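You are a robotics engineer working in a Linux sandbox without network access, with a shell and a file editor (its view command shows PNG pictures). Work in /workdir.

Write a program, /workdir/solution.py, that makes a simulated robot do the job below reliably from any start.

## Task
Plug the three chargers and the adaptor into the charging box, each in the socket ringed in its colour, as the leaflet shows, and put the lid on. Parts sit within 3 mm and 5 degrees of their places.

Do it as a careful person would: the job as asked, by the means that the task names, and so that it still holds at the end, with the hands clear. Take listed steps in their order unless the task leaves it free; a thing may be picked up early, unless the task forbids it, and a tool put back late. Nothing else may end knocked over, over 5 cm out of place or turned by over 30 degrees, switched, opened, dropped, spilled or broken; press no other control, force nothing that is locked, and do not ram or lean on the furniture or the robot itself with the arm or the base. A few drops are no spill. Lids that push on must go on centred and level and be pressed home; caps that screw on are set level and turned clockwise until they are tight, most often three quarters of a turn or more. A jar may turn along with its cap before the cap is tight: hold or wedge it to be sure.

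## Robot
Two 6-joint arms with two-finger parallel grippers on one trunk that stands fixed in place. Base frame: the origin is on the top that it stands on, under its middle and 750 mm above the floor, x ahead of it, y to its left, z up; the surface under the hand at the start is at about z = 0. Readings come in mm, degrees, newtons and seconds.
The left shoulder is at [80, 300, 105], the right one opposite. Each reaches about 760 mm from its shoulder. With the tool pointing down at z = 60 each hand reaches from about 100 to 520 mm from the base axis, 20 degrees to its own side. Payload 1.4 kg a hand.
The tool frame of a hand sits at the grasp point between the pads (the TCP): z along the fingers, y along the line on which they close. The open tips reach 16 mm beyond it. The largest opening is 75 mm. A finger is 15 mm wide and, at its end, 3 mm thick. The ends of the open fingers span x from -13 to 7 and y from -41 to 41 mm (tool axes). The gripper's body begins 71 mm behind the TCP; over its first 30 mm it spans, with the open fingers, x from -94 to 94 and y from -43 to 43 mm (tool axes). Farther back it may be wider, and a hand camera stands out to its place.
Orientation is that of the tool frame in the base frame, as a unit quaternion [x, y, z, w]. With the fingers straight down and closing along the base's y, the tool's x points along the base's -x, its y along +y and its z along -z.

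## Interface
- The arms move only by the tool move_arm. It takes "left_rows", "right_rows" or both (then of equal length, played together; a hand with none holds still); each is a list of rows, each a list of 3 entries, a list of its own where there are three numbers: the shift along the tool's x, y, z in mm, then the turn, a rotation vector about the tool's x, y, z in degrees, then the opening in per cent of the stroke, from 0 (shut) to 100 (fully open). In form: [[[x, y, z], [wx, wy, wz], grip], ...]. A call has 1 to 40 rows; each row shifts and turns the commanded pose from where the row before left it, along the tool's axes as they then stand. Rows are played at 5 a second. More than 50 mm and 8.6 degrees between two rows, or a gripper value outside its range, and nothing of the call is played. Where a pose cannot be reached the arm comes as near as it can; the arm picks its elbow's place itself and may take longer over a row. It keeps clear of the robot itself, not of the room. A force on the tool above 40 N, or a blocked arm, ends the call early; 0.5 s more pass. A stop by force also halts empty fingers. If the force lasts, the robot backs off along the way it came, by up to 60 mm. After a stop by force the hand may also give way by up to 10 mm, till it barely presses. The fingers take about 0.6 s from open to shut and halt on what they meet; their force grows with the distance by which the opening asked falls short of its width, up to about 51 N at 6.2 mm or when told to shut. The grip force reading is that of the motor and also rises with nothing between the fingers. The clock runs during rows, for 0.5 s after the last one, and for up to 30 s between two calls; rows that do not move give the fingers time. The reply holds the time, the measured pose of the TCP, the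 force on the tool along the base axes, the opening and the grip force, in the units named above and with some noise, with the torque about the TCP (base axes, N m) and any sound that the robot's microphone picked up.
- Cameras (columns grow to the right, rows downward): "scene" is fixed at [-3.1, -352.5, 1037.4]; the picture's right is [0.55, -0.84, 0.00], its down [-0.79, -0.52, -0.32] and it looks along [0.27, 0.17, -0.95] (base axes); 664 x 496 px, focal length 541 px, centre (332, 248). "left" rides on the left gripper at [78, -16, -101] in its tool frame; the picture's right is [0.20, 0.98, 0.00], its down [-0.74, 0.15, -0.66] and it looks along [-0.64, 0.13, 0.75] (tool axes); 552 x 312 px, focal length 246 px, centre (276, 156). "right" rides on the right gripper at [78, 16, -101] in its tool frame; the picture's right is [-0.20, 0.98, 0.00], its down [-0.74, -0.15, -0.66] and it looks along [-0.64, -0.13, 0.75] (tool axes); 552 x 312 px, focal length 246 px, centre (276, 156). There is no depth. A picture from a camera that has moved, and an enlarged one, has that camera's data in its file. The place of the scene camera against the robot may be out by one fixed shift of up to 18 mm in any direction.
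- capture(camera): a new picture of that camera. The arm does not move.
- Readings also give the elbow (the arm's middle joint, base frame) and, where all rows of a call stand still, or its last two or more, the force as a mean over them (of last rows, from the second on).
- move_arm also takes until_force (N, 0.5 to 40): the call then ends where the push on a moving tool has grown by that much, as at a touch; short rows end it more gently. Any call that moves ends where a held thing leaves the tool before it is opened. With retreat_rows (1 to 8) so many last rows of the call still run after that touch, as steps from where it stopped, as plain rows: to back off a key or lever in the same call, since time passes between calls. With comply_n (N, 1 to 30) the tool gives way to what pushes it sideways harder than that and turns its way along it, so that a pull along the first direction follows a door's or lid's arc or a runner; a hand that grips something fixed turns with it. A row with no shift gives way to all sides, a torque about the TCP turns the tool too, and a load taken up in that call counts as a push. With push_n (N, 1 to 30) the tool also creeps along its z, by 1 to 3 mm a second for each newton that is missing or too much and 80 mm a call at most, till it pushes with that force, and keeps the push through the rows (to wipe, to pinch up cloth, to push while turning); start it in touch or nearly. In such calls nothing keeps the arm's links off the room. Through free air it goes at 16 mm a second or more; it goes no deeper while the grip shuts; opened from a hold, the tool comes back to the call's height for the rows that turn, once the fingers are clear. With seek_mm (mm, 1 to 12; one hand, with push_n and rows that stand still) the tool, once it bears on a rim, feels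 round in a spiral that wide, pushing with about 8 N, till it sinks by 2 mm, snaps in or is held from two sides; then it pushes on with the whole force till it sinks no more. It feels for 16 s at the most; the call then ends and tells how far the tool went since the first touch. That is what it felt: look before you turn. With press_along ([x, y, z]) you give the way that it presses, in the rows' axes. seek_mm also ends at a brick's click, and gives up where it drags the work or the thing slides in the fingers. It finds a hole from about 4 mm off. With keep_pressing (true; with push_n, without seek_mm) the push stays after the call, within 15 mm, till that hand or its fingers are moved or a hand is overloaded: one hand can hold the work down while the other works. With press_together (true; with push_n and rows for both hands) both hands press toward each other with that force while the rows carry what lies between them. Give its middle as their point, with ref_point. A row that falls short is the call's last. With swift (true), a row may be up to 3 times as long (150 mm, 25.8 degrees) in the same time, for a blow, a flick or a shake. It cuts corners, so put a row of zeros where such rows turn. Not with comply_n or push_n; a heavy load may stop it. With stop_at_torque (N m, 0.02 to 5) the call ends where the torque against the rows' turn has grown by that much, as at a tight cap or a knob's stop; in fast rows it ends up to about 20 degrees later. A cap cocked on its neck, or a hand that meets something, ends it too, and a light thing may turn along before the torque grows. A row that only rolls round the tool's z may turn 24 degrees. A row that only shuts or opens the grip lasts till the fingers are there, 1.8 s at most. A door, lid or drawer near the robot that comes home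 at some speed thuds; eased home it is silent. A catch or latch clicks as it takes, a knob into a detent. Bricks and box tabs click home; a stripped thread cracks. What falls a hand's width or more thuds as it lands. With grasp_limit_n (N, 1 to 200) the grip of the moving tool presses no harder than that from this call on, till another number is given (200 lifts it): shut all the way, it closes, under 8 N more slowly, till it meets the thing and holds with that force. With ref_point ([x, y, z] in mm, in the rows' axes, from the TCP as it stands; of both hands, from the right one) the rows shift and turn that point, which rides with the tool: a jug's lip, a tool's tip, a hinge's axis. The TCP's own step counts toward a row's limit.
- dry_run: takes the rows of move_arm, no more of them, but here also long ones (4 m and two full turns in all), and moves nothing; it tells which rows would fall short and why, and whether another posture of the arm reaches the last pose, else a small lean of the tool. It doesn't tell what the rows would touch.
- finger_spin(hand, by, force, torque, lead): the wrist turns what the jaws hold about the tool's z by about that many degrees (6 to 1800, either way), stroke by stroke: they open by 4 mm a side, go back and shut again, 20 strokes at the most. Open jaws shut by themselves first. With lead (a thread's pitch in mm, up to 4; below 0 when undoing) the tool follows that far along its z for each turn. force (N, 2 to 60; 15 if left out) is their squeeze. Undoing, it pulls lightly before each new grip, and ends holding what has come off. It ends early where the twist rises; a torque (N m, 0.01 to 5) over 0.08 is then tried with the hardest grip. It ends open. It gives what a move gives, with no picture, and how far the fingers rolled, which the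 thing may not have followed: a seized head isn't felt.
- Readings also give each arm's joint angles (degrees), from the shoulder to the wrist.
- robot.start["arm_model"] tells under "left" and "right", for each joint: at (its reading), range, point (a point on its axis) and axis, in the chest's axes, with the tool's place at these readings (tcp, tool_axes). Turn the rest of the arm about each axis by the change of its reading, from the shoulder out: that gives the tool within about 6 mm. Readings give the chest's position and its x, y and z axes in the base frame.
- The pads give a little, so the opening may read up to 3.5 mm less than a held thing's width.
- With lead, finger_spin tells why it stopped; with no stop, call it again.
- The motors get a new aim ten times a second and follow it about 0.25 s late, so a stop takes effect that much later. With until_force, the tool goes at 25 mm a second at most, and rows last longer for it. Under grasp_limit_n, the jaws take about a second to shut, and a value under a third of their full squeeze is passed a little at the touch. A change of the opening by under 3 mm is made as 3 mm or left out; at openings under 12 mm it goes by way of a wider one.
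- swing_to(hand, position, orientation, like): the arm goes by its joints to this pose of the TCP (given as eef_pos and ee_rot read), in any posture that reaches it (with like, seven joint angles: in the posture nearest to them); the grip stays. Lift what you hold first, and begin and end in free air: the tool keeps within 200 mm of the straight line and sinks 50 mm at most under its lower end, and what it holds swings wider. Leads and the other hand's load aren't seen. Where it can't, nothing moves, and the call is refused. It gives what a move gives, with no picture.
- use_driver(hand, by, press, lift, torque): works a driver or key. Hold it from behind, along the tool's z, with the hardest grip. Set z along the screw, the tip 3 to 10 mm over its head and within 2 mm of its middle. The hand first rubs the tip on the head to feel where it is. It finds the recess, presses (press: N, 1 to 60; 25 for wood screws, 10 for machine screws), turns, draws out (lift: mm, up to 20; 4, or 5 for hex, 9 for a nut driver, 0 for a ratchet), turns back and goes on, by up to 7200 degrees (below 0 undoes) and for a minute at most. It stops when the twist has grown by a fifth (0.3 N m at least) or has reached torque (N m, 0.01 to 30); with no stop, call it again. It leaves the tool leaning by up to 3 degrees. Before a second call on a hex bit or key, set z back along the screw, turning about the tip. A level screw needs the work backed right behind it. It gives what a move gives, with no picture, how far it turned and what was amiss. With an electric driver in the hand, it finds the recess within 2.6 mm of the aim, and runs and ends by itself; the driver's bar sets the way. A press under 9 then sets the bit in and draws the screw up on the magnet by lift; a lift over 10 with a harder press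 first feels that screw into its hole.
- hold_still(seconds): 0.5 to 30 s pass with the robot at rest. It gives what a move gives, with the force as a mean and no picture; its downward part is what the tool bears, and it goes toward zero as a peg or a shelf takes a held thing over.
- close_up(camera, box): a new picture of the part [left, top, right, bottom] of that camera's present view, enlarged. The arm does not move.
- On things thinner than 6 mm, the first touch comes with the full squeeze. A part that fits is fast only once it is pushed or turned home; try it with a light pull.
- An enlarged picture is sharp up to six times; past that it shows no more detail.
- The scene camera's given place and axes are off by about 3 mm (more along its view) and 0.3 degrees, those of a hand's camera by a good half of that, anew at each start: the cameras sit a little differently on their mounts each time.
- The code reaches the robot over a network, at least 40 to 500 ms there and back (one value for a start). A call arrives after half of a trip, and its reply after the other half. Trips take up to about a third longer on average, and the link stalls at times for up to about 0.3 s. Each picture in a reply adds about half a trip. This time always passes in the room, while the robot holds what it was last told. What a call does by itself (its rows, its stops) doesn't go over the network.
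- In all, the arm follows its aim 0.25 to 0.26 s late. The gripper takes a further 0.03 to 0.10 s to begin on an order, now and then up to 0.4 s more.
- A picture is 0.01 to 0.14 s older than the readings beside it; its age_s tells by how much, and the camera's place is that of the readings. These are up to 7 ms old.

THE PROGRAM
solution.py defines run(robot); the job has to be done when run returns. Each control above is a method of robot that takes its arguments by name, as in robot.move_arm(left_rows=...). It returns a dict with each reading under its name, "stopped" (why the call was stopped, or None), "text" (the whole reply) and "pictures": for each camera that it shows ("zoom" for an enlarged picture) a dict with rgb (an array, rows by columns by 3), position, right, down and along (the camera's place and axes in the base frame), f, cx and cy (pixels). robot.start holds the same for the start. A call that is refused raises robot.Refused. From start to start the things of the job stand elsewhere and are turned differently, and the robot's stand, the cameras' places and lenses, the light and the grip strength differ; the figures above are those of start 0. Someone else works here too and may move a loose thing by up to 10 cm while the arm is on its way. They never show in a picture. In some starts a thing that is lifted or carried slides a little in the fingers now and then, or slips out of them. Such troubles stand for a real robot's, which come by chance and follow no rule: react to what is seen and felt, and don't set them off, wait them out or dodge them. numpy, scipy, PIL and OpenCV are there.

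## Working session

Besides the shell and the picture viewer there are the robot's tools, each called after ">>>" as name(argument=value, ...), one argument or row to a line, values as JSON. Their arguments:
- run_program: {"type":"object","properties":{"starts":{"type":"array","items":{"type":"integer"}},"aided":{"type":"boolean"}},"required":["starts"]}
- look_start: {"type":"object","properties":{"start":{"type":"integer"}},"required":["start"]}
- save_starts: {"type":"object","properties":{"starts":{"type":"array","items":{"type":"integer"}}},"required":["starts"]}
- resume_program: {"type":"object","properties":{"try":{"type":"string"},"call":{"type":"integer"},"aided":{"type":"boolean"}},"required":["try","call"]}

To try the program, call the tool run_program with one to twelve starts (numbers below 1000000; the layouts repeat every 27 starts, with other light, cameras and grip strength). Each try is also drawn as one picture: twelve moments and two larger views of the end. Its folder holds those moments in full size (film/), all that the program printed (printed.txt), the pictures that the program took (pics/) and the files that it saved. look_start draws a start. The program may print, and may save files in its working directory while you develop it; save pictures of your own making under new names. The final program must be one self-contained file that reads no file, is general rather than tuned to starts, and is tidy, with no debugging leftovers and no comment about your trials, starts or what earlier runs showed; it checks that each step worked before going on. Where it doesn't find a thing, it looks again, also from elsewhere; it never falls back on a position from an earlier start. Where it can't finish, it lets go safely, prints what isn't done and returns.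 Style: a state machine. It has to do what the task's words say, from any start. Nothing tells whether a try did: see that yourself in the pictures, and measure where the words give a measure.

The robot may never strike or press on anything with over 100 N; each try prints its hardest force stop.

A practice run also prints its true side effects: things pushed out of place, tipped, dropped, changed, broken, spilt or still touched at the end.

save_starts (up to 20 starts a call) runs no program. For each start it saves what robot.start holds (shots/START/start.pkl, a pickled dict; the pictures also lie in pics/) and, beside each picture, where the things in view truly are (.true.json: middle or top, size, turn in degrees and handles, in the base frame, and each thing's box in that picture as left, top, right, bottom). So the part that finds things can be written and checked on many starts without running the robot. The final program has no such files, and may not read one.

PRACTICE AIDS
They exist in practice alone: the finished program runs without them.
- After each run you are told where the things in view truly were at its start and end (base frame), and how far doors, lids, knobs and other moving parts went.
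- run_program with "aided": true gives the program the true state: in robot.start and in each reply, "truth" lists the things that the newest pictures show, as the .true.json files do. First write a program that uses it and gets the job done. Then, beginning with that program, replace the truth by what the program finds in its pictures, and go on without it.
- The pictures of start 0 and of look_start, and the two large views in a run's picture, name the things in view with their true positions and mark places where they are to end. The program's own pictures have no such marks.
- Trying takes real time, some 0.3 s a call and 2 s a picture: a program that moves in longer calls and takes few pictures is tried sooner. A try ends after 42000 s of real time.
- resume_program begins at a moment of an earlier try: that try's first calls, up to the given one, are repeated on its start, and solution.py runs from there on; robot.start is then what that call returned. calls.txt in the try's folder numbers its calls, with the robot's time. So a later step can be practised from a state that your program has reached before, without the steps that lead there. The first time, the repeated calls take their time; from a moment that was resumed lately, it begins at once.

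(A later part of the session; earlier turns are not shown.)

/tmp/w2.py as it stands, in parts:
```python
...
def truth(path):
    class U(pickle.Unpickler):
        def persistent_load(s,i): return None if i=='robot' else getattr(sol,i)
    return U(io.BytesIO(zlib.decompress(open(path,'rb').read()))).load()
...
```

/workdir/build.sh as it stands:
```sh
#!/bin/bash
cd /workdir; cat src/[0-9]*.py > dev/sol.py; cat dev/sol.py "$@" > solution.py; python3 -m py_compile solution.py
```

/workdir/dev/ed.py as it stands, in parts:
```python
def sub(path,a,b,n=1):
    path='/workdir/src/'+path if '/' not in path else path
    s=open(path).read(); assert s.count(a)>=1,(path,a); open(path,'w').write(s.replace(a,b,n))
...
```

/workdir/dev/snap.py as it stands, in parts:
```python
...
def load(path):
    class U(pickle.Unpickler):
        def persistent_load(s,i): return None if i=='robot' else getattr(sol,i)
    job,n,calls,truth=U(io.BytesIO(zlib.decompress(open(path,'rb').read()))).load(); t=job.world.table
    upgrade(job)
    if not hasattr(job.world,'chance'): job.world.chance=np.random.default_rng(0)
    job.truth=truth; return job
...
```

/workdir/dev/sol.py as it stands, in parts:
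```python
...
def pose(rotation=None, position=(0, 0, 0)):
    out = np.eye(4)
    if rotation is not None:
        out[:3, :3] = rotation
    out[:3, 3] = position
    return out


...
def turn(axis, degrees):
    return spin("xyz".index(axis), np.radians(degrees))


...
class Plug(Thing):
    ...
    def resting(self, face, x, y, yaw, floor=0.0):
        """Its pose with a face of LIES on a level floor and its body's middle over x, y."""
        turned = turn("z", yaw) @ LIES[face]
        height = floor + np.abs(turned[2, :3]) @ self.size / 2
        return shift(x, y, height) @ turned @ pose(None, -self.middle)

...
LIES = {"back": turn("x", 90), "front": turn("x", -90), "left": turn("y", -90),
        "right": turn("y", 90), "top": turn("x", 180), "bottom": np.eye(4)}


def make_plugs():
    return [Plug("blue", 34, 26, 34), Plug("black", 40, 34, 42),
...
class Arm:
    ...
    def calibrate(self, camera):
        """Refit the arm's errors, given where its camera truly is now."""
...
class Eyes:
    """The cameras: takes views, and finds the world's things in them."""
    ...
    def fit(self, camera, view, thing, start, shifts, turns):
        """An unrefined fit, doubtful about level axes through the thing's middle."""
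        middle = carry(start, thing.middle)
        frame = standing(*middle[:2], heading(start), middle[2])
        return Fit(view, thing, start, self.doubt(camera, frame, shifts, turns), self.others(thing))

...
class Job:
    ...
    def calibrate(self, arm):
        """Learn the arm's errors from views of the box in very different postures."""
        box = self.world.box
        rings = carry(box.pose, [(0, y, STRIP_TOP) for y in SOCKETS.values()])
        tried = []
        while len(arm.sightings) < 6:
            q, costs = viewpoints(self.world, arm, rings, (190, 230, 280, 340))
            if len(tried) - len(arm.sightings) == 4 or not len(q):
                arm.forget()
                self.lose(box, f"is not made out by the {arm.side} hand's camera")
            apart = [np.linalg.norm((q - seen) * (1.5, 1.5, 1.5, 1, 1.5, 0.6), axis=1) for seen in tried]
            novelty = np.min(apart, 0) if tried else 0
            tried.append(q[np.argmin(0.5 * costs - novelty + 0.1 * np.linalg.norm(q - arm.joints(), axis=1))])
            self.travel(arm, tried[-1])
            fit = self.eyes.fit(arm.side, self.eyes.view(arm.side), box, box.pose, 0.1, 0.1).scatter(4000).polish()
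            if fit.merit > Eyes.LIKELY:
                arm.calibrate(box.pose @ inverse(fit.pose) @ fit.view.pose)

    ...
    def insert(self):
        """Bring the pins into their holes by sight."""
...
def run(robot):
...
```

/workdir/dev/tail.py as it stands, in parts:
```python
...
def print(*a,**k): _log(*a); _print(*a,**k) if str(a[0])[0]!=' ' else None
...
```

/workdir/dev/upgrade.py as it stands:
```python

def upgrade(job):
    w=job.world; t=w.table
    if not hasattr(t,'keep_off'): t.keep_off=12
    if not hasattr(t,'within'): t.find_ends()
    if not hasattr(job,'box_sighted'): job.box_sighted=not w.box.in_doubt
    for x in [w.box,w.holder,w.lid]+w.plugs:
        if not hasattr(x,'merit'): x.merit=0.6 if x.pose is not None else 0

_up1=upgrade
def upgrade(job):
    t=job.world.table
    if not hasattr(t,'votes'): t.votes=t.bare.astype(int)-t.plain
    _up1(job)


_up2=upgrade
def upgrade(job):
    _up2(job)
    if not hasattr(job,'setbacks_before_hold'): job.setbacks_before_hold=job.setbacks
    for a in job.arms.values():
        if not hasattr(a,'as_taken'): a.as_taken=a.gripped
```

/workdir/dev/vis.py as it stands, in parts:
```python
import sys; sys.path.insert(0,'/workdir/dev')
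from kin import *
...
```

```bash
cd /workdir; grep -v -E "== (choose|withdraw)|settle" runs/057_start400/log.txt | cut -c1-190 | head -150
```

```text
[319] == put_back  t=491 real=0
[324]   held grey m0.44 sh0.59 st0.82 li0.51 ha0.00 pin0/0.00 moved [ 0.2 -0.1  0. ] [-0.   0.1 -0.2] err [-4.6 -4.6  6.4] true [386.0, -639.0, 120.0] 88
[324]   held grey m0.44 sh0.59 st0.83 li0.51 ha0.00 pin0/0.00 moved [ 0.2 -0.1 -0.1] [ 0.1  0.2 -0.2] err [-4.6 -4.7  6.4] true [386.0, -639.0, 120.0] 88
[326] == lay_down  t=501 real=13
[327]    move {'until_force': 6} [0.1 0.6 0.7] [ 0.   0.7 -0.1] ["stopped in row 12 (right hand): the force on the tool changed by as much as was asked; the commanded pose now lies on the ro
[328]    move {'until_force': 4} [ 0.1  0.  -1. ] [-0.4 -0.4 -0.1] ["stopped in row 6 (right hand): the force on the tool changed by as much as was asked; the commanded pose now lies on the 
[331] == inspect  t=511 real=24
[334]   identify grey m0.89 sh1.00 st0.89 li0.99 ha0.09 pin48/0.85 moved [-0.5 -0.2  4.7] [-0.5  0.5 -0.1] err [-3.9 -3.6  3.8]
[335] == take grey right w66 tilt -13 q[-45.  46. -29.  60.  -8.  21.] t=521 real=37
[338]   fit grey m0.59 sh0.66 st0.88 li0.74 ha0.03 pin0/0.00 moved [-1.7 -4.1  2. ] [-0.  -0.1 -1. ] err [-5.3 -7.9  5.8]
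[340]    move {'until_force': 14} [-0.8 -0.3 -0.9] [0.  0.  0.3] []
[341]   fit grey m0.53 sh0.51 st0.86 li0.73 ha0.03 pin0/0.00 moved [-0.1  0.6 -0.6] [-0.1 -0.   0.1] err [-5.4 -7.3  5.2]
[345]    move {} [ 0.7 -1.2  1.4] [0.  0.2 0.2] ['stopped in row 5 (right hand): the held thing left the tool; the commanded pose is now the measured one']
[345] !! SETBACK the right arm was stopped in row 5 (right hand): the held thing left the tool; the commanded pose is now the measured one
[349] !! SETBACK the grey part has slipped out
[354] == survey  t=554 real=57
[358]   identify grey m0.01 sh0.95 st0.50 li0.91 ha0.21 pin40/0.01 moved [0.4 0.5 9.3] [ 5.4 -8.6  1.3] err [-344.3  427.4    5.1]
[359]   identify grey m0.50 sh0.58 st0.81 li0.72 ha0.02 pin22/0.81 moved [-2.2  2.9  4.7] [ 0.3  0.  -1.3] err [ 1.6 -6.2 -7.5]
[360]   identify grey m0.19 sh0.47 st0.62 li0.95 ha0.25 pin2/0.01 moved [ 2.  -0.6 -0.8] [ 2.7 -8.3 -1. ] err [-339.9  882.7   -8.1]
[361]   identify grey m-0.13 sh0.71 st0.31 li0.99 ha0.63 pin0/0.00 moved [ 1.3  0.2 -0.6] [-0.  -0.5  1.6] err [-523.5   44.8   10.3]
[362]   identify grey m-0.03 sh0.71 st0.43 li0.99 ha0.63 pin0/0.00 moved [ 1.6  0.8 -0.9] [ 0.  -0.6  2.8] err [-522.9  162.6   12.6]
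[363]   identify grey m0.42 sh0.71 st0.88 li0.88 ha0.08 pin0/0.00 moved [-1.5  1.1 -9.9] [0.1 7.8 1.3] err [-49.6 791.   10.1]
[363] == inspect  t=559 real=87
[366]   identify grey m0.74 sh0.99 st0.80 li0.99 ha0.11 pin48/0.84 moved [ 0.3 -0.8  1.8] [-0.4 -1.   0.5] err [-6.6 -4.6  3.8]
[367] == take grey right w66 tilt -12 q[-46.  46. -29.  59.  -8.  29.] t=582 real=99
[370]   fit grey m0.55 sh0.71 st0.83 li0.71 ha0.03 pin0/0.00 moved [ 2.8 -1.6  2.2] [-0.1  0.2  1. ] err [-4. -6.  6.]
[373]    move {'until_force': 14} [ 1.6 -2.9  1.6] [0.5 0.1 0.2] []
[374]   fit grey m0.46 sh0.57 st0.78 li0.68 ha0.02 pin0/0.00 moved [0.2 0.3 0.5] [-0.1  0.2  0.3] err [-3.8 -5.5  6.4]
[379]   held grey m0.54 sh0.64 st0.80 li0.78 ha0.00 pin0/0.00 moved [ 0.3  1.3 -1. ] [0.  1.  0.2] err [-4.8 -5.1  6.2] true [402.0, -655.0, 60.0] 91
[379]   held grey m0.54 sh0.64 st0.79 li0.78 ha0.00 pin0/0.00 moved [ 0.3  1.3 -1.1] [0.2 1.  0.2] err [-4.8 -5.1  6.1] true [402.0, -655.0, 60.0] 91
[379] == bring  t=602 real=114
[380] == set_down table [ 344. -645.   20.] tilt -13 q[-51.  36. -13.  64.  10. -84.] t=602 real=118
[382]   held grey m0.57 sh0.71 st0.82 li0.77 ha0.00 pin0/0.00 moved [-1.5 -0.4 -0.9] [-0.4 -0.2 -0. ] err [-5.5 -3.5  6. ] true [333.0, -631.0, 40.0] 90
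[384]    move {'until_force': 8} [ 2.8 -2.9  2.9] [ 1.4  1.5 -0.4] []
[387] == inspect  t=618 real=136
[390]   fit holder m0.52 sh0.25 st0.94 li0.92 moved [ 0.1  0.4 -0.9] [-0.3 -0.  -0.3] err [-5.2 -3.8 -0. ]
[391]   identify grey m0.86 sh1.00 st0.87 li0.99 ha0.17 pin48/0.84 moved [-0.1  0.4  3.1] [ 0.1 -0.1 -0. ] err [-7.2 -4.8  3.3]
[392] == take grey right w66 tilt 37 q[-70.  44. -10.  62.  33.  74.] t=627 real=147
[395]   fit grey m0.76 sh1.00 st0.86 li0.99 ha0.17 pin48/0.85 moved [1.3 1.8 0.7] [0.2 0.1 0.5] err [-6.  -3.1  4.1]
[397]    move {'until_force': 14} [-0.5 -0.2  1.1] [0.4 0.2 0.1] []
[398]   fit grey m0.75 sh0.87 st0.86 li0.99 ha0.10 pin48/0.84 moved [-0.7 -0.1  0.4] [ 0.1  0.  -0.1] err [-6.7 -3.3  4.5]
[402]   held grey m0.82 sh1.00 st0.87 li0.99 ha0.00 pin48/0.85 moved [-0.3 -0.5  0.2] [-0.  -0.1 -0.2] err [-6.  -2.5  4.9] true [335.0, -632.0, 41.0] 90
[402] == bring  t=641 real=159
[403] == set_down holder [ 358. -546.   27.] tilt -56 q[-23.   6.  38.  13. -52.  49.] t=641 real=161
[405]   fit holder m0.39 sh0.22 st0.81 li0.84 moved [-0.   1.5  1.6] [ 0.4 -0.1 -0.2] err [-5.2 -2.4  1.6]
[407]   held grey m0.46 sh0.98 st0.84 li0.37 ha0.00 pin48/0.81 moved [ 0.5 -1.3 -2.5] [-0.3  0.2 -0.2] err [-3.3 -2.7  1.9] true [344.0, -540.0, 71.0] 5
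[407]   held grey m0.48 sh0.94 st0.84 li0.39 ha0.00 pin44/0.73 moved [ 0.1 -2.7 -0.9] [-5.7  0.3 -0.3] err [-3.6 -3.3  3.3] true [344.0, -540.0, 71.0] 5
[408]   fit holder m0.41 sh0.17 st0.94 li0.81 moved [ 0.2 -1.5  1.4] [0.8 0.3 0.1] err [-5.  -3.9  3. ]
[413]    move {'until_force': 6} [-0.7 -0.1 -0.2] [0.2 0.2 0. ] []
[414]    move {'until_force': 6} [-1.1  0.1 -1.7] [-0.2  0.1 -0.2] ["stopped in row 7 (right hand): the force on the tool changed by as much as was asked; the commanded pose now lies on the 
[417]   held grey m0.42 sh0.98 st0.82 li0.34 ha0.00 pin48/0.81 moved [ 0.5 -1.3 -2.4] [-0.3  0.3 -0.2] err [-4.  -4.6  3. ] true [345.0, -542.0, 55.0] 4
[417]   held grey m0.45 sh0.94 st0.86 li0.31 ha0.00 pin44/0.76 moved [ 0.1 -2.9 -0.8] [-6.1  0.3 -0.2] err [-4.4 -5.3  4.5] true [345.0, -542.0, 55.0] 4
[422]    move {'until_force': 6} [ 0.6 -0.6  0.4] [ 0.3  0.  -0.2] []
[423]    move {'until_force': 6} [-1.1 -0.9  0. ] [ 0.4 -0.1  0.2] []
[424]    move {'until_force': 8} [1.4 0.5 4.5] [ 1.6  1.7 -0.4] []
[427] == inspect  t=676 real=204
[430]   fit holder m0.46 sh0.58 st0.81 li0.60 moved [ 3.   0.6 -0.6] [-0.  -0.   0.5] err [-2.1 -2.3  2.4]
[431]   identify grey m0.76 sh0.62 st0.96 li0.99 ha0.03 pin0/0.00 moved [-0.1 -0.2  0.3] [ 0.  -0.1  0.5] err [-3.1 -2.2  1.9]
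[432] == take grey right w40 tilt -6 q[-37.  27.  -3.  59.   0. -40.] t=686 real=215
[435]   fit grey m0.59 sh0.73 st0.87 li0.69 ha0.01 pin0/0.00 moved [-0.4 -1.5  1.2] [ 0.5  0.  -0.3] err [-3.5 -3.7  3.1]
[440]    move {'until_force': 14} [ 2.9 -1.7  0.1] [0.2 0.1 0. ] []
[441]   fit grey m0.63 sh0.67 st0.90 li0.76 ha0.01 pin0/0.00 moved [0.3 0.1 0.4] [-0.2  0.1  0. ] err [-3.3 -3.6  3.5]
[444]    move {} [-0.1  0.2 -0.2] [-0.1  0.3 -0.2] ['stopped in row 5 (right hand): the held thing left the tool; the commanded pose is now the measured one']
[444] !! SETBACK the right arm was stopped in row 5 (right hand): the held thing left the tool; the commanded pose is now the measured one
[448] !! SETBACK the grey part has slipped out
[453] == survey  t=717 real=236
[457]   identify grey m-0.04 sh1.00 st0.43 li0.95 ha0.21 pin48/0.00 moved [-2.5  2.6  7. ] [-0.8 -5.9 -0.5] err [-293.7  325.2  -11.8]
[458]   identify grey m0.19 sh0.47 st0.62 li0.95 ha0.25 pin2/0.02 moved [ 2.  -0.6 -0.9] [ 2.7 -8.3 -1. ] err [-290.   772.7  -24.1]
[459]   identify grey m-0.13 sh0.71 st0.31 li0.99 ha0.63 pin0/0.00 moved [ 1.4  0.4 -1. ] [-0.  -0.5  1.5] err [-473.5  -65.    -6.1]
[460]   identify grey m0.41 sh0.71 st0.69 li0.91 ha0.09 pin0/0.00 moved [-0.2 -0.2 -0.2] [-0.7  0.2 -0.6] err [ -2.4 679.8  -3. ]
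[461]   identify grey m-0.03 sh0.71 st0.43 li0.99 ha0.63 pin0/0.00 moved [ 1.6  0.8 -0.8] [ 0.  -0.6  2.8] err [-472.9   52.7   -3.3]
[462]   identify grey m-0.22 sh0.12 st0.55 li0.75 ha0.27 pin12/0.94 moved [ 0.5 -0.2  0.8] [-0.1  0.  -0.2] err [-70.1 253.9  -7.8]
[466]   identify grey m0.53 sh0.54 st0.86 li0.71 ha0.01 pin0/0.00 moved [ 1.4 -1.1 -2.3] [0.2 0.2 0.5] err [-1.  -3.  -2.7]
[467]   identify grey m-0.02 sh0.67 st0.33 li0.93 ha0.30 pin24/0.34 moved [-0.2  0.7  1.1] [ 0.  -0.2  0.4] err [-281.8  314.6   -0.3]
[468]   identify grey m0.22 sh0.45 st0.64 li0.95 ha0.21 pin2/0.00 moved [ 1.6 -0.9 -0.3] [ 3.9 -6.4 -0.7] err [-291.6  771.4  -16.8]
[469]   identify grey m-0.11 sh0.73 st0.51 li0.99 ha0.62 pin0/0.00 moved [  3.2  10.1 -13.8] [ 9.4 -2.4  3.2] err [-472.   -60.2  -15.5]
[470]   identify grey m-0.02 sh0.73 st0.46 li0.99 ha0.66 pin0/0.00 moved [ 0.1  0.8 -1.2] [ 0.1 -1.2 -5.4] err [-472.4   53.9   -1.2]
[471]   identify grey m-0.14 sh0.71 st0.31 li0.99 ha0.63 pin0/0.00 moved [ 1.3  0.5 -1.1] [-0.  -1.4  0.8] err [-473.5 -231.1   -8. ]
[471] == inspect  t=743 real=295
[475]   fit holder m0.19 sh0.44 st0.57 li0.47 moved [ 1.5 -3.1 -0.5] [-0.2  0.1 -0.8] err [-1.6 -5.4  1.9]
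[476]   identify grey m0.60 sh0.73 st0.85 li0.74 ha0.01 pin0/0.00 moved [-0.5  0.1  0.9] [-0.2  0.1  0.7] err [-3.8 -4.7  3. ]
[477] == take grey right w40 tilt -6 q[-37.  27.  -4.  59.   0. -40.] t=769 real=307
[480]   fit grey m0.60 sh0.71 st0.88 li0.69 ha0.01 pin0/0.00 moved [ 1.   1.2 -0.2] [-0.1 -0.1  0.4] err [-2.9 -3.6  2.8]
[485]    move {'until_force': 14} [-0.9  1.5  0.8] [0.1 0.  0.4] []
[486]   fit grey m0.62 sh0.67 st0.90 li0.73 ha0.01 pin0/0.00 moved [-0.7  0.5  0.3] [ 0.3  0.2 -0.1] err [-3.5 -3.1  3.2]
[490]   held grey m0.20 sh0.70 st0.43 li0.71 ha0.00 pin0/0.00 moved [1.6 0.8 0.8] [ 0.2  0.  -0.5] err [-11.8  -2.3  25.2] true [359.0, -545.0, 47.0] 20
[490]   held grey m0.47 sh0.73 st0.66 li0.90 ha0.00 pin0/0.00 moved [  0.4   1.1 -14.7] [ 1.1 15.7 -0.6] err [-10.1  -2.2  13.6] true [359.0, -545.0, 47.0] 20
[490]   held grey m0.55 sh0.73 st0.69 li0.95 ha0.00 pin0/0.00 moved [ 8.4  0.3 -6.1] [  0.1 -10.8  -0.3] err [-3.8 -1.9  4.8] true [359.0, -545.0, 47.0] 20
[490] == bring  t=786 real=320
[490] == put_back  t=786 real=320
[495]   held grey m0.54 sh0.73 st0.69 li0.93 ha0.00 pin0/0.00 moved [-0.2 -0.   0.2] [-0.1 -0.   0.1] err [-3.2 -2.   4.5] true [359.0, -545.0, 91.0] 20
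[495]   held grey m0.55 sh0.73 st0.68 li0.95 ha0.00 pin0/0.00 moved [ 1.4 -0.  -0.6] [-0.2 -2.8  0. ] err [-2.  -2.   2.9] true [359.0, -545.0, 91.0] 20
[497] == lay_down  t=795 real=330
[498]    move {'until_force': 6} [ 2.9 -1.5  3.1] [-0.1  0.5  0.1] ["stopped in row 3 (right hand): the force on the tool changed by as much as was asked; the commanded pose now lies on the 
[499]    move {'until_force': 4} [ 1.4 -1.4  0.2] [ 0.3  0.7 -0.6] ["stopped in row 2 (right hand): the force on the tool changed by as much as was asked; the commanded pose now lies on the 
[502] == inspect  t=802 real=338
[505]   fit holder m0.39 sh0.18 st0.76 li0.99 moved [ 0.5 -2.3 -0.2] [-0.1 -0.1  0.1] err [-2.6 -4.6  2.2]
[506]   identify grey m0.74 sh0.71 st0.89 li0.99 ha0.01 pin0/0.00 moved [-0.6 -0.1  1.9] [-0.   0.2 -0.1] err [-3.6 -2.9  2.6]
[507] == take grey right w40 tilt 3 q[-33.  36. -16.  70.  -5. -36.] t=807 real=345
[510]   fit grey m0.71 sh0.71 st0.86 li0.99 ha0.01 pin0/0.00 moved [-0.7 -0.7  0.6] [-0.2 -0.2 -0.1] err [-4.3 -3.6  3.2]
[515]    move {'until_force': 14} [ 2.2 -1.6  0.9] [ 0.4 -0.2  0.1] []
[516]   fit grey m0.59 sh0.65 st0.90 li0.70 ha0.02 pin0/0.00 moved [-0.1 -0.1  0.8] [-0.2 -0.  -0.4] err [-4.4 -3.6  4. ]
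[520]   held grey m0.60 sh0.65 st0.90 li0.71 ha0.00 pin0/0.00 moved [ 0.1  0.5 -0.9] [ 0.  -0.   0.2] err [-5.2 -3.5  3.8] true [357.0, -543.0, 66.0] 0
[520] == bring  t=824 real=357
[521] == set_down holder [ 194. -547.   29.] tilt 2 q[-69.  -1.  32.  56.  -2. 107.] t=824 real=359
[522]    move {} [ 0.4 -0.3  0.3] [-0.1  0.1  0.1] ['stopped in row 11 (right hand): the held thing left the tool; the commanded pose is now the measured one']
[522] !! SETBACK the right arm was stopped in row 11 (right hand): the held thing left the tool; the commanded pose is now the measured one
[526] !! SETBACK the grey part has slipped out
[531] == survey  t=841 real=371
[535]   identify grey m-0.10 sh1.00 st0.38 li0.93 ha0.20 pin48/0.00 moved [-1.3  3.   3.7] [-4.4 -5.7  0.6] err [-275.7  311.4  -32.1]
[536]   identify grey m0.19 sh0.47 st0.61 li0.95 ha0.25 pin2/0.00 moved [ 1.9 -0.7 -0.8] [ 3.2 -8.  -0.9] err [-274.1  759.5  -34.6]
[537]   identify grey m-0.13 sh0.71 st0.31 li0.99 ha0.63 pin0/0.00 moved [ 1.3  0.2 -0.5] [-0.  -0.4  1.8] err [-457.5  -78.2  -16.6]
[538]   identify grey m-0.03 sh0.71 st0.43 li0.99 ha0.63 pin0/0.00 moved [ 1.5  0.7 -0.9] [ 0.  -0.6  2.8] err [-457.    39.6  -14.4]
[539]   identify grey m0.41 sh0.71 st0.69 li0.91 ha0.08 pin0/0.00 moved [-0.2 -0.2 -0.1] [-0.7  0.2 -0.6] err [ 13.6 666.8 -13.9]
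[540]   identify grey m-0.25 sh0.17 st0.44 li0.78 ha0.18 pin3/0.91 moved [-0.2  0.3 -1.4] [0.1 0.  1.7] err [-58.2 246.2 -14.6]
[544]   identify grey m0.66 sh0.73 st0.82 li0.95 ha0.01 pin29/0.91 moved [-2.   1.9  3. ] [-0.   0.1 -0.8] err [  9.7 -13.8 -26.4]
[544] == inspect  t=866 real=415
[548]   fit holder m0.53 sh0.54 st0.81 li0.80 moved [-1.1  0.3 -1.8] [-0.2  0.2 -0.8] err [-3.7 -4.3  0.4]
[549]   identify grey m0.40 sh0.66 st0.65 li0.99 ha0.30 pin18/0.69 moved [-1.2  1.8  1.1] [ 1.9  1.3 -0.2] err [  3.2 -12.1 -10.4]
[551]   identify grey m0.37 sh0.93 st0.66 li0.99 ha0.26 pin36/0.20 moved [-0.2  0.7  0.9] [ 0.2 -0.3  0.5] err [-12.7   6.5 -11.9]
[553]   fit holder m0.48 sh0.37 st0.81 li0.85 moved [ 1.6  0.7 -0.2] [-0.6  0.   0.3] err [-2.1 -3.6  0.2]
[554]   identify grey m0.20 sh0.47 st0.62 li0.73 ha0.30 pin0/0.00 moved [ 0.6  0.1 -0.5] [0.1 0.  0.2] err [  6.2 -11.9 -14.8]
[556]   identify grey m0.13 sh0.68 st0.46 li0.74 ha0.49 pin48/0.64 moved [-0.1 -0.2  0.3] [-0.2 -0.1  3.4] err [  2.5  -5.5 -15.9]
[557]   identify grey m0.24 sh0.44 st0.72 li0.97 ha0.54 pin0/0.00 moved [ 2.7 -6.5  9.3] [-2.1  1.1 -3.5] err [ 379.3 -135.3  -15. ]
[558]   identify grey m0.14 sh0.61 st0.63 li0.30 ha0.24 pin24/0.78 moved [ 0.2 -0.1 -0.4] [-0.  -0.3  0.3] err [-83.6 252.   22.6]
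[559]   identify grey m0.12 sh0.35 st0.75 li0.53 ha0.25 pin0/0.00 moved [-7.  -2.2 -1. ] [-5.8 12.3  0.5] err [-66.9 126.    9.7]
[560]   identify grey m0.08 sh0.28 st0.71 li0.58 ha0.26 pin0/0.00 moved [-0.2  0.2  0.2] [ 0.   0.  -0.1] err [-63.5 132.    4.4]
[561]   identify grey m0.09 sh0.35 st0.68 li0.56 ha0.24 pin0/0.00 moved [-6.7 -1.1  0.1] [-4.5 12.2  0.6] err [-67.4 127.2   8.5]
[561] !! SETBACK the grey part is not where it was
[565] == survey  t=921 real=474
[569]   identify grey m0.00 sh0.95 st0.50 li0.91 ha0.21 pin40/0.01 moved [0.5 0.6 9.4] [ 5.4 -8.8  1.3] err [-278.3  304.4  -21.9]
[570]   identify grey m0.19 sh0.47 st0.62 li0.95 ha0.25 pin2/0.00 moved [ 1.9 -0.7 -0.8] [ 3.2 -7.9 -0.9] err [-274.2  759.5  -34.6]
[571]   identify grey m-0.11 sh0.73 st0.51 li0.99 ha0.61 pin0/0.00 moved [  2.2   7.  -10.4] [ 4.3 -1.9  1.7] err [-456.   -72.2  -27. ]
[572]   identify grey m0.41 sh0.71 st0.68 li0.91 ha0.09 pin0/0.00 moved [-0.3 -0.2  0.1] [-0.7  0.2 -0.6] err [ 13.5 666.8 -13.7]
[573]   identify grey m-0.03 sh0.73 st0.46 li0.99 ha0.66 pin0/0.00 moved [ 0.1  0.7 -1.4] [ 0.1 -1.2 -5.3] err [-456.4   40.8  -12.3]
[574]   identify grey m0.05 sh0.39 st0.44 li0.89 ha0.13 pin6/0.00 moved [ 0.2 -0.4 -0.6] [0.1 0.  0.5] err [-105.7  959.9  -15.6]
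[578]   identify grey m-0.02 sh0.95 st0.49 li0.89 ha0.21 pin40/0.01 moved [1.  0.2 7.1] [ 6.  -8.5  1.8] err [-277.8  303.9  -24.1]
[579]   identify grey m0.22 sh0.45 st0.64 li0.95 ha0.21 pin2/0.00 moved [ 1.4 -1.  -0.1] [ 4.5 -5.4 -0.4] err [-275.3  758.6  -29.1]
[580]   identify grey m-0.11 sh0.73 st0.51 li0.99 ha0.61 pin0/0.00 moved [  2.3   6.7 -10.1] [ 4.4 -2.   1.5] err [-456.   -72.2  -27. ]
[581]   identify grey m-0.02 sh0.73 st0.46 li0.99 ha0.66 pin0/0.00 moved [ 0.1  0.7 -1.4] [ 0.1 -1.2 -5.4] err [-456.4   40.8  -12.3]
[582]   identify grey m-0.14 sh0.71 st0.32 li0.99 ha0.63 pin0/0.00 moved [-0.   0.3 -0.9] [ 0.  -1.4 -1.5] err [-457.9 -253.5   -8.5]
[583]   identify grey m-0.03 sh0.37 st0.41 li0.64 ha0.02 pin0/0.00 moved [-0.5 -0.1 -0.2] [ 0.  -0.   0.6] err [-121.5   -2.1  -26.6]
[587]   identify grey m-0.04 sh1.00 st0.44 li0.94 ha0.21 pin48/0.01 moved [-3.3  2.8 12.5] [-1.  -6.8 -0.9] err [-278.9  313.2  -17.4]
[588]   identify grey m0.19 sh0.47 st0.61 li0.95 ha0.25 pin2/0.00 moved [ 1.9 -0.7 -0.8] [ 3.2 -7.9 -0.9] err [-274.2  759.5  -34.6]
[589]   identify grey m-0.13 sh0.71 st0.31 li0.99 ha0.63 pin0/0.00 moved [ 1.5  0.4 -0.9] [-0.  -0.7  1.3] err [-457.4  -78.   -17. ]
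[590]   identify grey m-0.03 sh0.73 st0.46 li0.99 ha0.66 pin0/0.00 moved [ 0.1  0.8 -1.2] [ 0.1 -1.2 -5.4] err [-456.4   40.9  -12.2]
[591]   identify grey m0.42 sh0.71 st0.89 li0.88 ha0.08 pin0/0.00 moved [-1.8  1.  -9.3] [0.2 7.8 1.3] err [ 16.3 667.9 -16.7]
[592]   identify grey m0.02 sh0.51 st0.36 li0.97 ha0.26 pin35/0.33 moved [-0.1 -0.7 -0.2] [ 0.   0.  -1.3] err [-103.   956.7  -36.9]
[592] == scout  t=968 real=556
[596]   fit box m0.48 sh0.40 st0.76 li0.91 moved [5.2 0.1 1.8] [-0.  -1.2 -1.9] err [ 5.5 -1.1  3.1]
```

View /workdir/runs/057_start400/film.png

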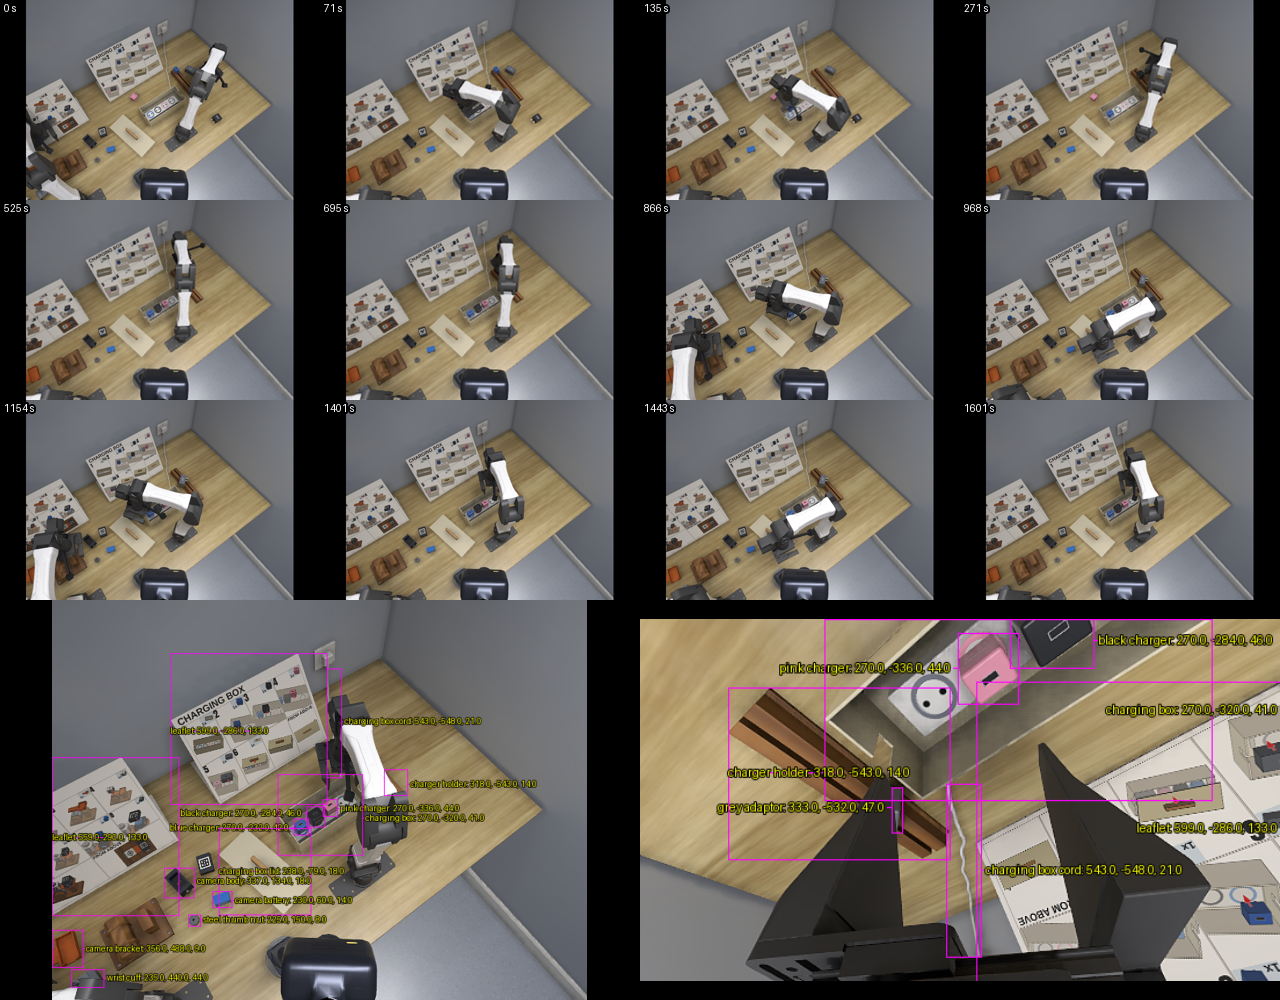

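```bash
cd /workdir; grep -v -E "== (choose|withdraw)|settle|identify grey m(-|0.[0-3])" runs/057_start400/log.txt | cut -c1-170 | sed -n '/\[592\] == scout/,$p' | head -70; python - <<'EOF'
import sys; sys.path.insert(0,'dev')
from snap import *
j=load('runs/057_start400/snap_592_scout.bin'); print(j.truth['grey adaptor'])
EOF
```

```text
[592] == scout  t=968 real=556
[596]   fit box m0.48 sh0.40 st0.76 li0.91 moved [5.2 0.1 1.8] [-0.  -1.2 -1.9] err [ 5.5 -1.1  3.1]
[596]    cal [-70.  35. -45.  70.  -2.   4.] pre [-6.9 -2.  -0.6] [0.  1.2 1.9]
[598]   fit box m0.46 sh0.42 st0.72 li0.93 moved [ 2.1 -0.2  2.6] [-0.2 -0.3 -0.1] err [ 2.4 -1.4  3.9]
[598]    cal [-77.  40. -52.  72.   8. -12.] pre [-1.3 -0.6 -1.7] [0.2 0.3 0.1]
[600]   fit box m0.52 sh0.42 st0.79 li0.93 moved [-1.4  2.2 -2.4] [0.3 0.7 0.2] err [-1.1  1.  -1.2]
[600]    cal [-64.  42. -57.  76. -12.  25.] pre [-0.3 -1.3  1.5] [-0.3 -0.7 -0.2]
[602]   fit box m0.44 sh0.41 st0.71 li0.90 moved [ 1.2 -1.1  2.4] [-0.2 -0.3 -0.1] err [ 1.4 -2.3  3.7]
[604]   fit box m0.46 sh0.42 st0.72 li0.93 moved [ 0.7 -1.2  2.1] [-0.2 -0.3 -0.2] err [ 1.  -2.4  3.4]
[604]    cal [-76.  41. -53.  74.   8. -13.] pre [-0.3  0.3 -1.2] [0.2 0.3 0.2]
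[606]   fit box m0.46 sh0.42 st0.71 li0.92 moved [ 0.8 -0.8  2. ] [-0.2 -0.3 -0.2] err [ 1.1 -2.   3.2]
[608]   fit box m0.46 sh0.42 st0.73 li0.89 moved [ 0.9 -0.6  1.7] [-0.1 -0.3 -0.1] err [ 1.2 -1.8  3. ]
[608]    cal [-77.  40. -53.  74.   9. -12.] pre [-0.2  0.2 -1.1] [0.1 0.3 0.1]
[610]   fit box m0.45 sh0.42 st0.72 li0.88 moved [ 0.3 -0.3  0.7] [-0.  -0.1 -0. ] err [ 0.6 -1.5  1.9]
[612]   fit box m0.46 sh0.42 st0.71 li0.92 moved [ 1.  -0.3  0.8] [ 0.  -0.2  0. ] err [ 1.2 -1.5  2. ]
[612] !! SETBACK the box part is not made out by the left hand's camera
[616] == survey  t=1018 real=588
[620]   fit box m0.47 sh0.47 st0.77 li0.82 moved [ 17.7 -21.7  -1.5] [-0.4 -0.1 -0.4] err [-0.3 -1.7 -1.5]
[620]   fit box m-0.07 sh0.53 st0.40 li0.15 moved [ 17.  -21.1   0.1] [-0.1 -0.1 -0.3] err [-1.  18.9  0.1]
[621]   fit box m-0.21 sh0.53 st0.20 li0.21 moved [10.3 18.5  7. ] [ 0.2  0.3 -0.1] err [200.3 670.5   7. ]
[621]   fit box m-0.23 sh0.59 st0.17 li0.21 moved [ 5.8  6.8 -3.2] [ 0.2  0.1 -0.1] err [195.8 638.8  -3.2]
[622]   fit box m-0.25 sh0.63 st0.15 li0.23 moved [ 8.5  6.1 -7.7] [-0.2 -0.1 -1.3] err [234.5 146.1  -7.7]
[622]   fit box m-0.24 sh0.64 st0.15 li0.24 moved [ 9.3 -8.6 -0.6] [-0.4  0.4 -0.8] err [235.3 111.4  -0.6]
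[627]   identify grey m0.40 sh0.71 st0.68 li0.91 ha0.09 pin0/0.00 moved [-0.3 -0.2  0.2] [-0.7  0.2 -0.6] err [ 13.5 666.7 -13.6]
[644]   identify grey m0.42 sh0.71 st0.89 li0.88 ha0.08 pin0/0.00 moved [-1.8  1.  -9.1] [0.2 7.8 1.3] err [ 16.2 667.9 -16.5]
[646] == scout  t=1075 real=683
[650]   fit box m0.47 sh0.41 st0.74 li0.92 moved [6.6 0.2 3.3] [ 0.5 -1.7 -1.6] err [ 5.7 -1.1  3.3]
[650]    cal [-71.  34. -42.  68.  -2.   4.] pre [-5.7 -0.2 -3. ] [-0.5  1.7  1.6]
[652]   fit box m0.43 sh0.41 st0.71 li0.85 moved [ 1.8 -0.7  1.5] [-0.1 -0.2 -0.2] err [ 0.9 -2.   1.5]
[654]   fit box m0.52 sh0.42 st0.79 li0.93 moved [0.5 1.1 0.5] [0.  0.2 0. ] err [-0.4 -0.1  0.5]
[654]    cal [-64.  44. -60.  79. -11.  25.] pre [-1.  -1.  -0.7] [-0.  -0.2 -0. ]
[656]   fit box m0.45 sh0.41 st0.71 li0.89 moved [ 1.7 -1.   2.2] [-0.2 -0.4 -0.1] err [ 0.7 -2.3  2.2]
[658]   fit box m0.45 sh0.41 st0.70 li0.91 moved [ 1.3 -1.1  2.2] [-0.2 -0.3 -0.1] err [ 0.4 -2.4  2.2]
[660]   fit box m0.44 sh0.41 st0.71 li0.90 moved [ 1.3 -0.8  2.4] [-0.1 -0.4 -0.1] err [ 0.3 -2.1  2.4]
[660] !! SETBACK the box part is not made out by the left hand's camera
[664] == survey  t=1120 real=710
[668]   fit box m0.46 sh0.47 st0.76 li0.82 moved [ 17.5 -21.7  -1.2] [-0.4 -0.1 -0.4] err [-0.5 -1.7 -1.2]
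[668]   fit box m-0.08 sh0.52 st0.40 li0.15 moved [ 17.  -21.    0.2] [-0.  -0.1 -0.3] err [-1.  19.   0.2]
[669]   fit box m-0.20 sh0.55 st0.22 li0.19 moved [ 1.1 23.5  1.8] [ 0.1 -0.1  3.1] err [191.1 671.5   1.8]
[669]   fit box m-0.21 sh0.59 st0.23 li0.20 moved [ 12.3 -29.9   2.3] [-0.3  0.4 -0.5] err [202.3 598.1   2.3]
[670]   fit box m-0.26 sh0.63 st0.14 li0.26 moved [15.1 -5.3 -9.6] [-0.1  1.   1.1] err [241.1 134.7  -9.6]
[670]   fit box m-0.25 sh0.63 st0.15 li0.26 moved [ 7.3 -7.6  4.7] [-0.2  1.1  1.1] err [233.3 112.4   4.7]
[676]   identify grey m0.41 sh0.71 st0.69 li0.91 ha0.09 pin0/0.00 moved [-0.2 -0.2 -0.1] [-0.7  0.2 -0.6] err [ 13.6 666.8 -13.9]
[693]   identify grey m0.41 sh0.71 st0.69 li0.91 ha0.09 pin0/0.00 moved [-0.2 -0.2 -0.3] [-0.7  0.2 -0.6] err [ 13.7 666.8 -14. ]
[694] == scout  t=1174 real=795
[698]   fit box m0.48 sh0.41 st0.74 li0.92 moved [6.5 0.8 3.8] [ 0.5 -1.8 -1.6] err [ 5.6 -0.5  3.8]
[698]    cal [-71.  35. -44.  69.  -2.   4.] pre [-5.2 -0.7 -3.5] [-0.5  1.8  1.6]
[700]   fit box m0.43 sh0.41 st0.70 li0.86 moved [ 2.2 -0.3  1. ] [-0.  -0.3 -0.1] err [ 1.3 -1.6  1. ]
[702]   fit box m0.49 sh0.42 st0.79 li0.86 moved [ 0.9  0.5 -0. ] [0.  0.2 0.1] err [-0.1 -0.7 -0. ]
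[702]    cal [-65.  45. -61.  79. -11.  24.] pre [-1.4 -0.5 -0.1] [-0.  -0.2 -0.1]
[704]   fit box m0.46 sh0.42 st0.72 li0.92 moved [ 1.4 -2.   1.3] [-0.2 -0.4 -0.3] err [ 0.5 -3.2  1.3]
[704]    cal [-77.  43. -58.  76.   8. -12.] pre [-0.9  1.  -0.4] [0.2 0.4 0.3]
[706]   fit box m0.45 sh0.41 st0.72 li0.89 moved [ 0.7 -0.7  1.5] [-0.1 -0.3 -0.2] err [-0.3 -2.   1.5]
[708]   fit box m0.44 sh0.41 st0.70 li0.90 moved [ 0.7 -0.7  1.4] [-0.  -0.2 -0.1] err [-0.2 -2.   1.4]
[710]   fit box m0.43 sh0.41 st0.71 li0.86 moved [ 0.4 -0.3  1.1] [-0.  -0.2 -0.1] err [-0.5 -1.5  1.1]
[710] !! SETBACK the box part is not made out by the left hand's camera
[714] == survey  t=1221 real=818
[718]   fit box m0.46 sh0.47 st0.77 li0.82 moved [ 17.6 -25.7  -1.5] [-0.4 -0.1 -0.4] err [-0.4 -1.7 -1.5]
[718]   fit box m-0.11 sh0.52 st0.32 li0.23 moved [ 12.7 -25.4   1.2] [-0.1  0.1 -1.4] err [-5.3 18.6  1.2]
[719]   fit box m-0.20 sh0.52 st0.21 li0.22 moved [13.6 20.4  1.1] [-0.3  0.3 -0.3] err [203.6 672.4   1.1]
[719]   fit box m-0.22 sh0.60 st0.17 li0.23 moved [ 4.7 -0.9 -1.1] [-0.1  0.1 -0.1] err [194.7 631.1  -1.1]
[720]   fit box m-0.25 sh0.63 st0.16 li0.23 moved [ 8.5  6.3 -6.9] [ 0.4  0.1 -2. ] err [234.5 146.3  -6.9]
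[720]   fit box m-0.24 sh0.63 st0.15 li0.26 moved [ 8.5 -8.8  2.4] [-0.2  1.1  1.1] err [234.5 111.2   2.4]
[726]   identify grey m0.40 sh0.71 st0.68 li0.90 ha0.09 pin0/0.00 moved [-0.2 -0.2 -0.1] [-0.7  0.2 -0.6] err [ 13.6 666.8 -13.9]
[743]   identify grey m0.41 sh0.71 st0.69 li0.92 ha0.09 pin0/0.00 moved [-0.2 -0.2 -0.1] [-0.7  0.1 -0.6] err [ 13.6 666.8 -13.9]
[744] == scout  t=1274 real=901
[748]   fit box m0.48 sh0.41 st0.75 li0.91 moved [7.2 0.  3.8] [ 0.4 -1.8 -1.5] err [ 6.2 -1.3  3.8]
[748]    cal [-71.  35. -43.  68.  -2.   3.] pre [-5.7 -0.3 -3.1] [-0.4  1.8  1.5]
[750]   fit box m0.47 sh0.41 st0.72 li0.93 moved [1.3 0.  1.1] [ 0.1 -0.3 -0.3] err [ 0.3 -1.3  1.1]
[750]    cal [-77.  41. -55.  74.   9. -12.] pre [-1.1 -0.3 -0.8] [-0.1  0.3  0.3]
{'name': 'grey adaptor', 'centre': [333.0, -532.0, 47.0], 'size': [66.0, 40.0, 55.0], 'yaw': -50.0, 'tilt': 90, 'foot_top_z': [27.0, 67.0]}
```

```bash
cd /workdir; grep -n "resting(\|LIES" src/*.py dev/*.py | grep -v "^dev/sol.py\|^dev/clean" | cut -c1-150; cat > /tmp/e2.py <<'EOF'
import sys; sys.path.insert(0,'/workdir/dev')
from ed import *
sub('70_job.py','''            if fit.merit > Eyes.LIKELY:
                arm.calibrate(''','''            if fit.merit > Eyes.PLAUSIBLE:
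                arm.calibrate(''')
sub('35_things.py','''        """Its pose with a face of LIES on a level floor and its body's middle over x, y."""
        turned = turn("z", yaw) @ LIES[face]
''','''        """Its pose with its body's middle over x, y, on a face of LIES or aslant on the edge of two."""
        turned = turn("z", yaw) @ (LIES[face] if face in LIES else SLANTS[face])
''')
sub('35_things.py','''        "right": turn("y", 90), "top": turn("x", 180), "bottom": np.eye(4)}
''','''        "right": turn("y", 90), "top": turn("x", 180), "bottom": np.eye(4)}
SLANTS = {(a, b): pose(Rotation.align_vectors([(0, 0, 1)], [LIES[a][2, :3] + LIES[b][2, :3]])[0].as_matrix())
          for a, b in itertools.combinations(LIES, 2) if abs(LIES[a][2, :3] @ LIES[b][2, :3]) < 0.5}
''')
EOF
python /tmp/e2.py; python - <<'EOF'
import sys; sys.path.insert(0,'/workdir/dev')
import subprocess; subprocess.run('/workdir/build.sh')
from sol import *
np.set_printoptions(precision=2,suppress=True)
for k,v in SLANTS.items(): print(k,v[2,:3])
EOF
```

```text
src/35_things.py:55:    def resting(self, face, x, y, yaw, floor=0.0):
src/35_things.py:56:        """Its pose with a face of LIES on a level floor and its body's middle over x, y."""
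src/35_things.py:57:        turned = turn("z", yaw) @ LIES[face]
src/35_things.py:62:        return max(LIES, key=lambda name: LIES[name][2, :3] @ self.pose[2, :3])
src/35_things.py:65:LIES = {"back": turn("x", 90), "front": turn("x", -90), "left": turn("y", -90),
src/55_eyes.py:91:    for block in thing.solids(thing.resting("back", 0, 0, 0) if small else np.eye(4)):
src/55_eyes.py:227:            spot = on_ray(carry(plug.resting(face, 0, 0, 0, floor), plug.middle)[2])
src/55_eyes.py:228:            guesses += [plug.resting(face, *spot[:2], yaw, floor) for yaw in range(0, 360, 15)]
src/55_eyes.py:233:            guesses += [plug.resting("bottom", *upright[:2], yaw, RAIL_TOP) for yaw in range(0, 360, 15)]
src/55_eyes.py:235:            guesses += [holder.pose @ plug.resting("bottom", place[0], 0, yaw, RAIL_TOP)
src/60_planning.py:351:            rests = [thing.resting(face, 0, 0, yaw) for face in faces for yaw in range(0, 360, 30)]
dev/sol_old.py:348:    def resting(self, face, x, y, yaw, floor=0.0):
dev/sol_old.py:349:        """Its pose with a face of LIES on a level floor and its body's middle over x, y."""
dev/sol_old.py:350:        turned = turn("z", yaw) @ LIES[face]
dev/sol_old.py:355:        return max(LIES, key=lambda name: LIES[name][2, :3] @ self.pose[2, :3])
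dev/sol_old.py:358:LIES = {"back": turn("x", 90), "front": turn("x", -90), "left": turn("y", -90),
dev/sol_old.py:976:    rest = thing.resting("back", 0, 0, 0) if small else np.eye(4)
dev/sol_old.py:1093:            spot = on_ray(carry(plug.resting(face, 0, 0, 0, floor), plug.middle)[2])
dev/sol_old.py:1094:            guesses += [plug.resting(face, *spot[:2], yaw, floor) for yaw in range(0, 360, 15)]
dev/sol_old.py:1100:                guesses += [holder.pose @ plug.resting("bottom", x, 0, yaw, RAIL_TOP)
dev/sol_old.py:1531:            rests = [thing.resting(face, 0, 0, yaw) for face in faces for yaw in range(0, 360, 30)]
('back', 'left') [0.71 0.71 0.  ]
('back', 'right') [-0.71  0.71  0.  ]
('back', 'top') [ 0.    0.71 -0.71]
('back', 'bottom') [0.   0.71 0.71]
('front', 'left') [ 0.71 -0.71  0.  ]
('front', 'right') [-0.71 -0.71  0.  ]
('front', 'top') [-0.   -0.71 -0.71]
('front', 'bottom') [-0.   -0.71  0.71]
('left', 'top') [ 0.71  0.   -0.71]
('left', 'bottom') [0.71 0.   0.71]
('right', 'top') [-0.71  0.   -0.71]
('right', 'bottom') [-0.71  0.    0.71]
```

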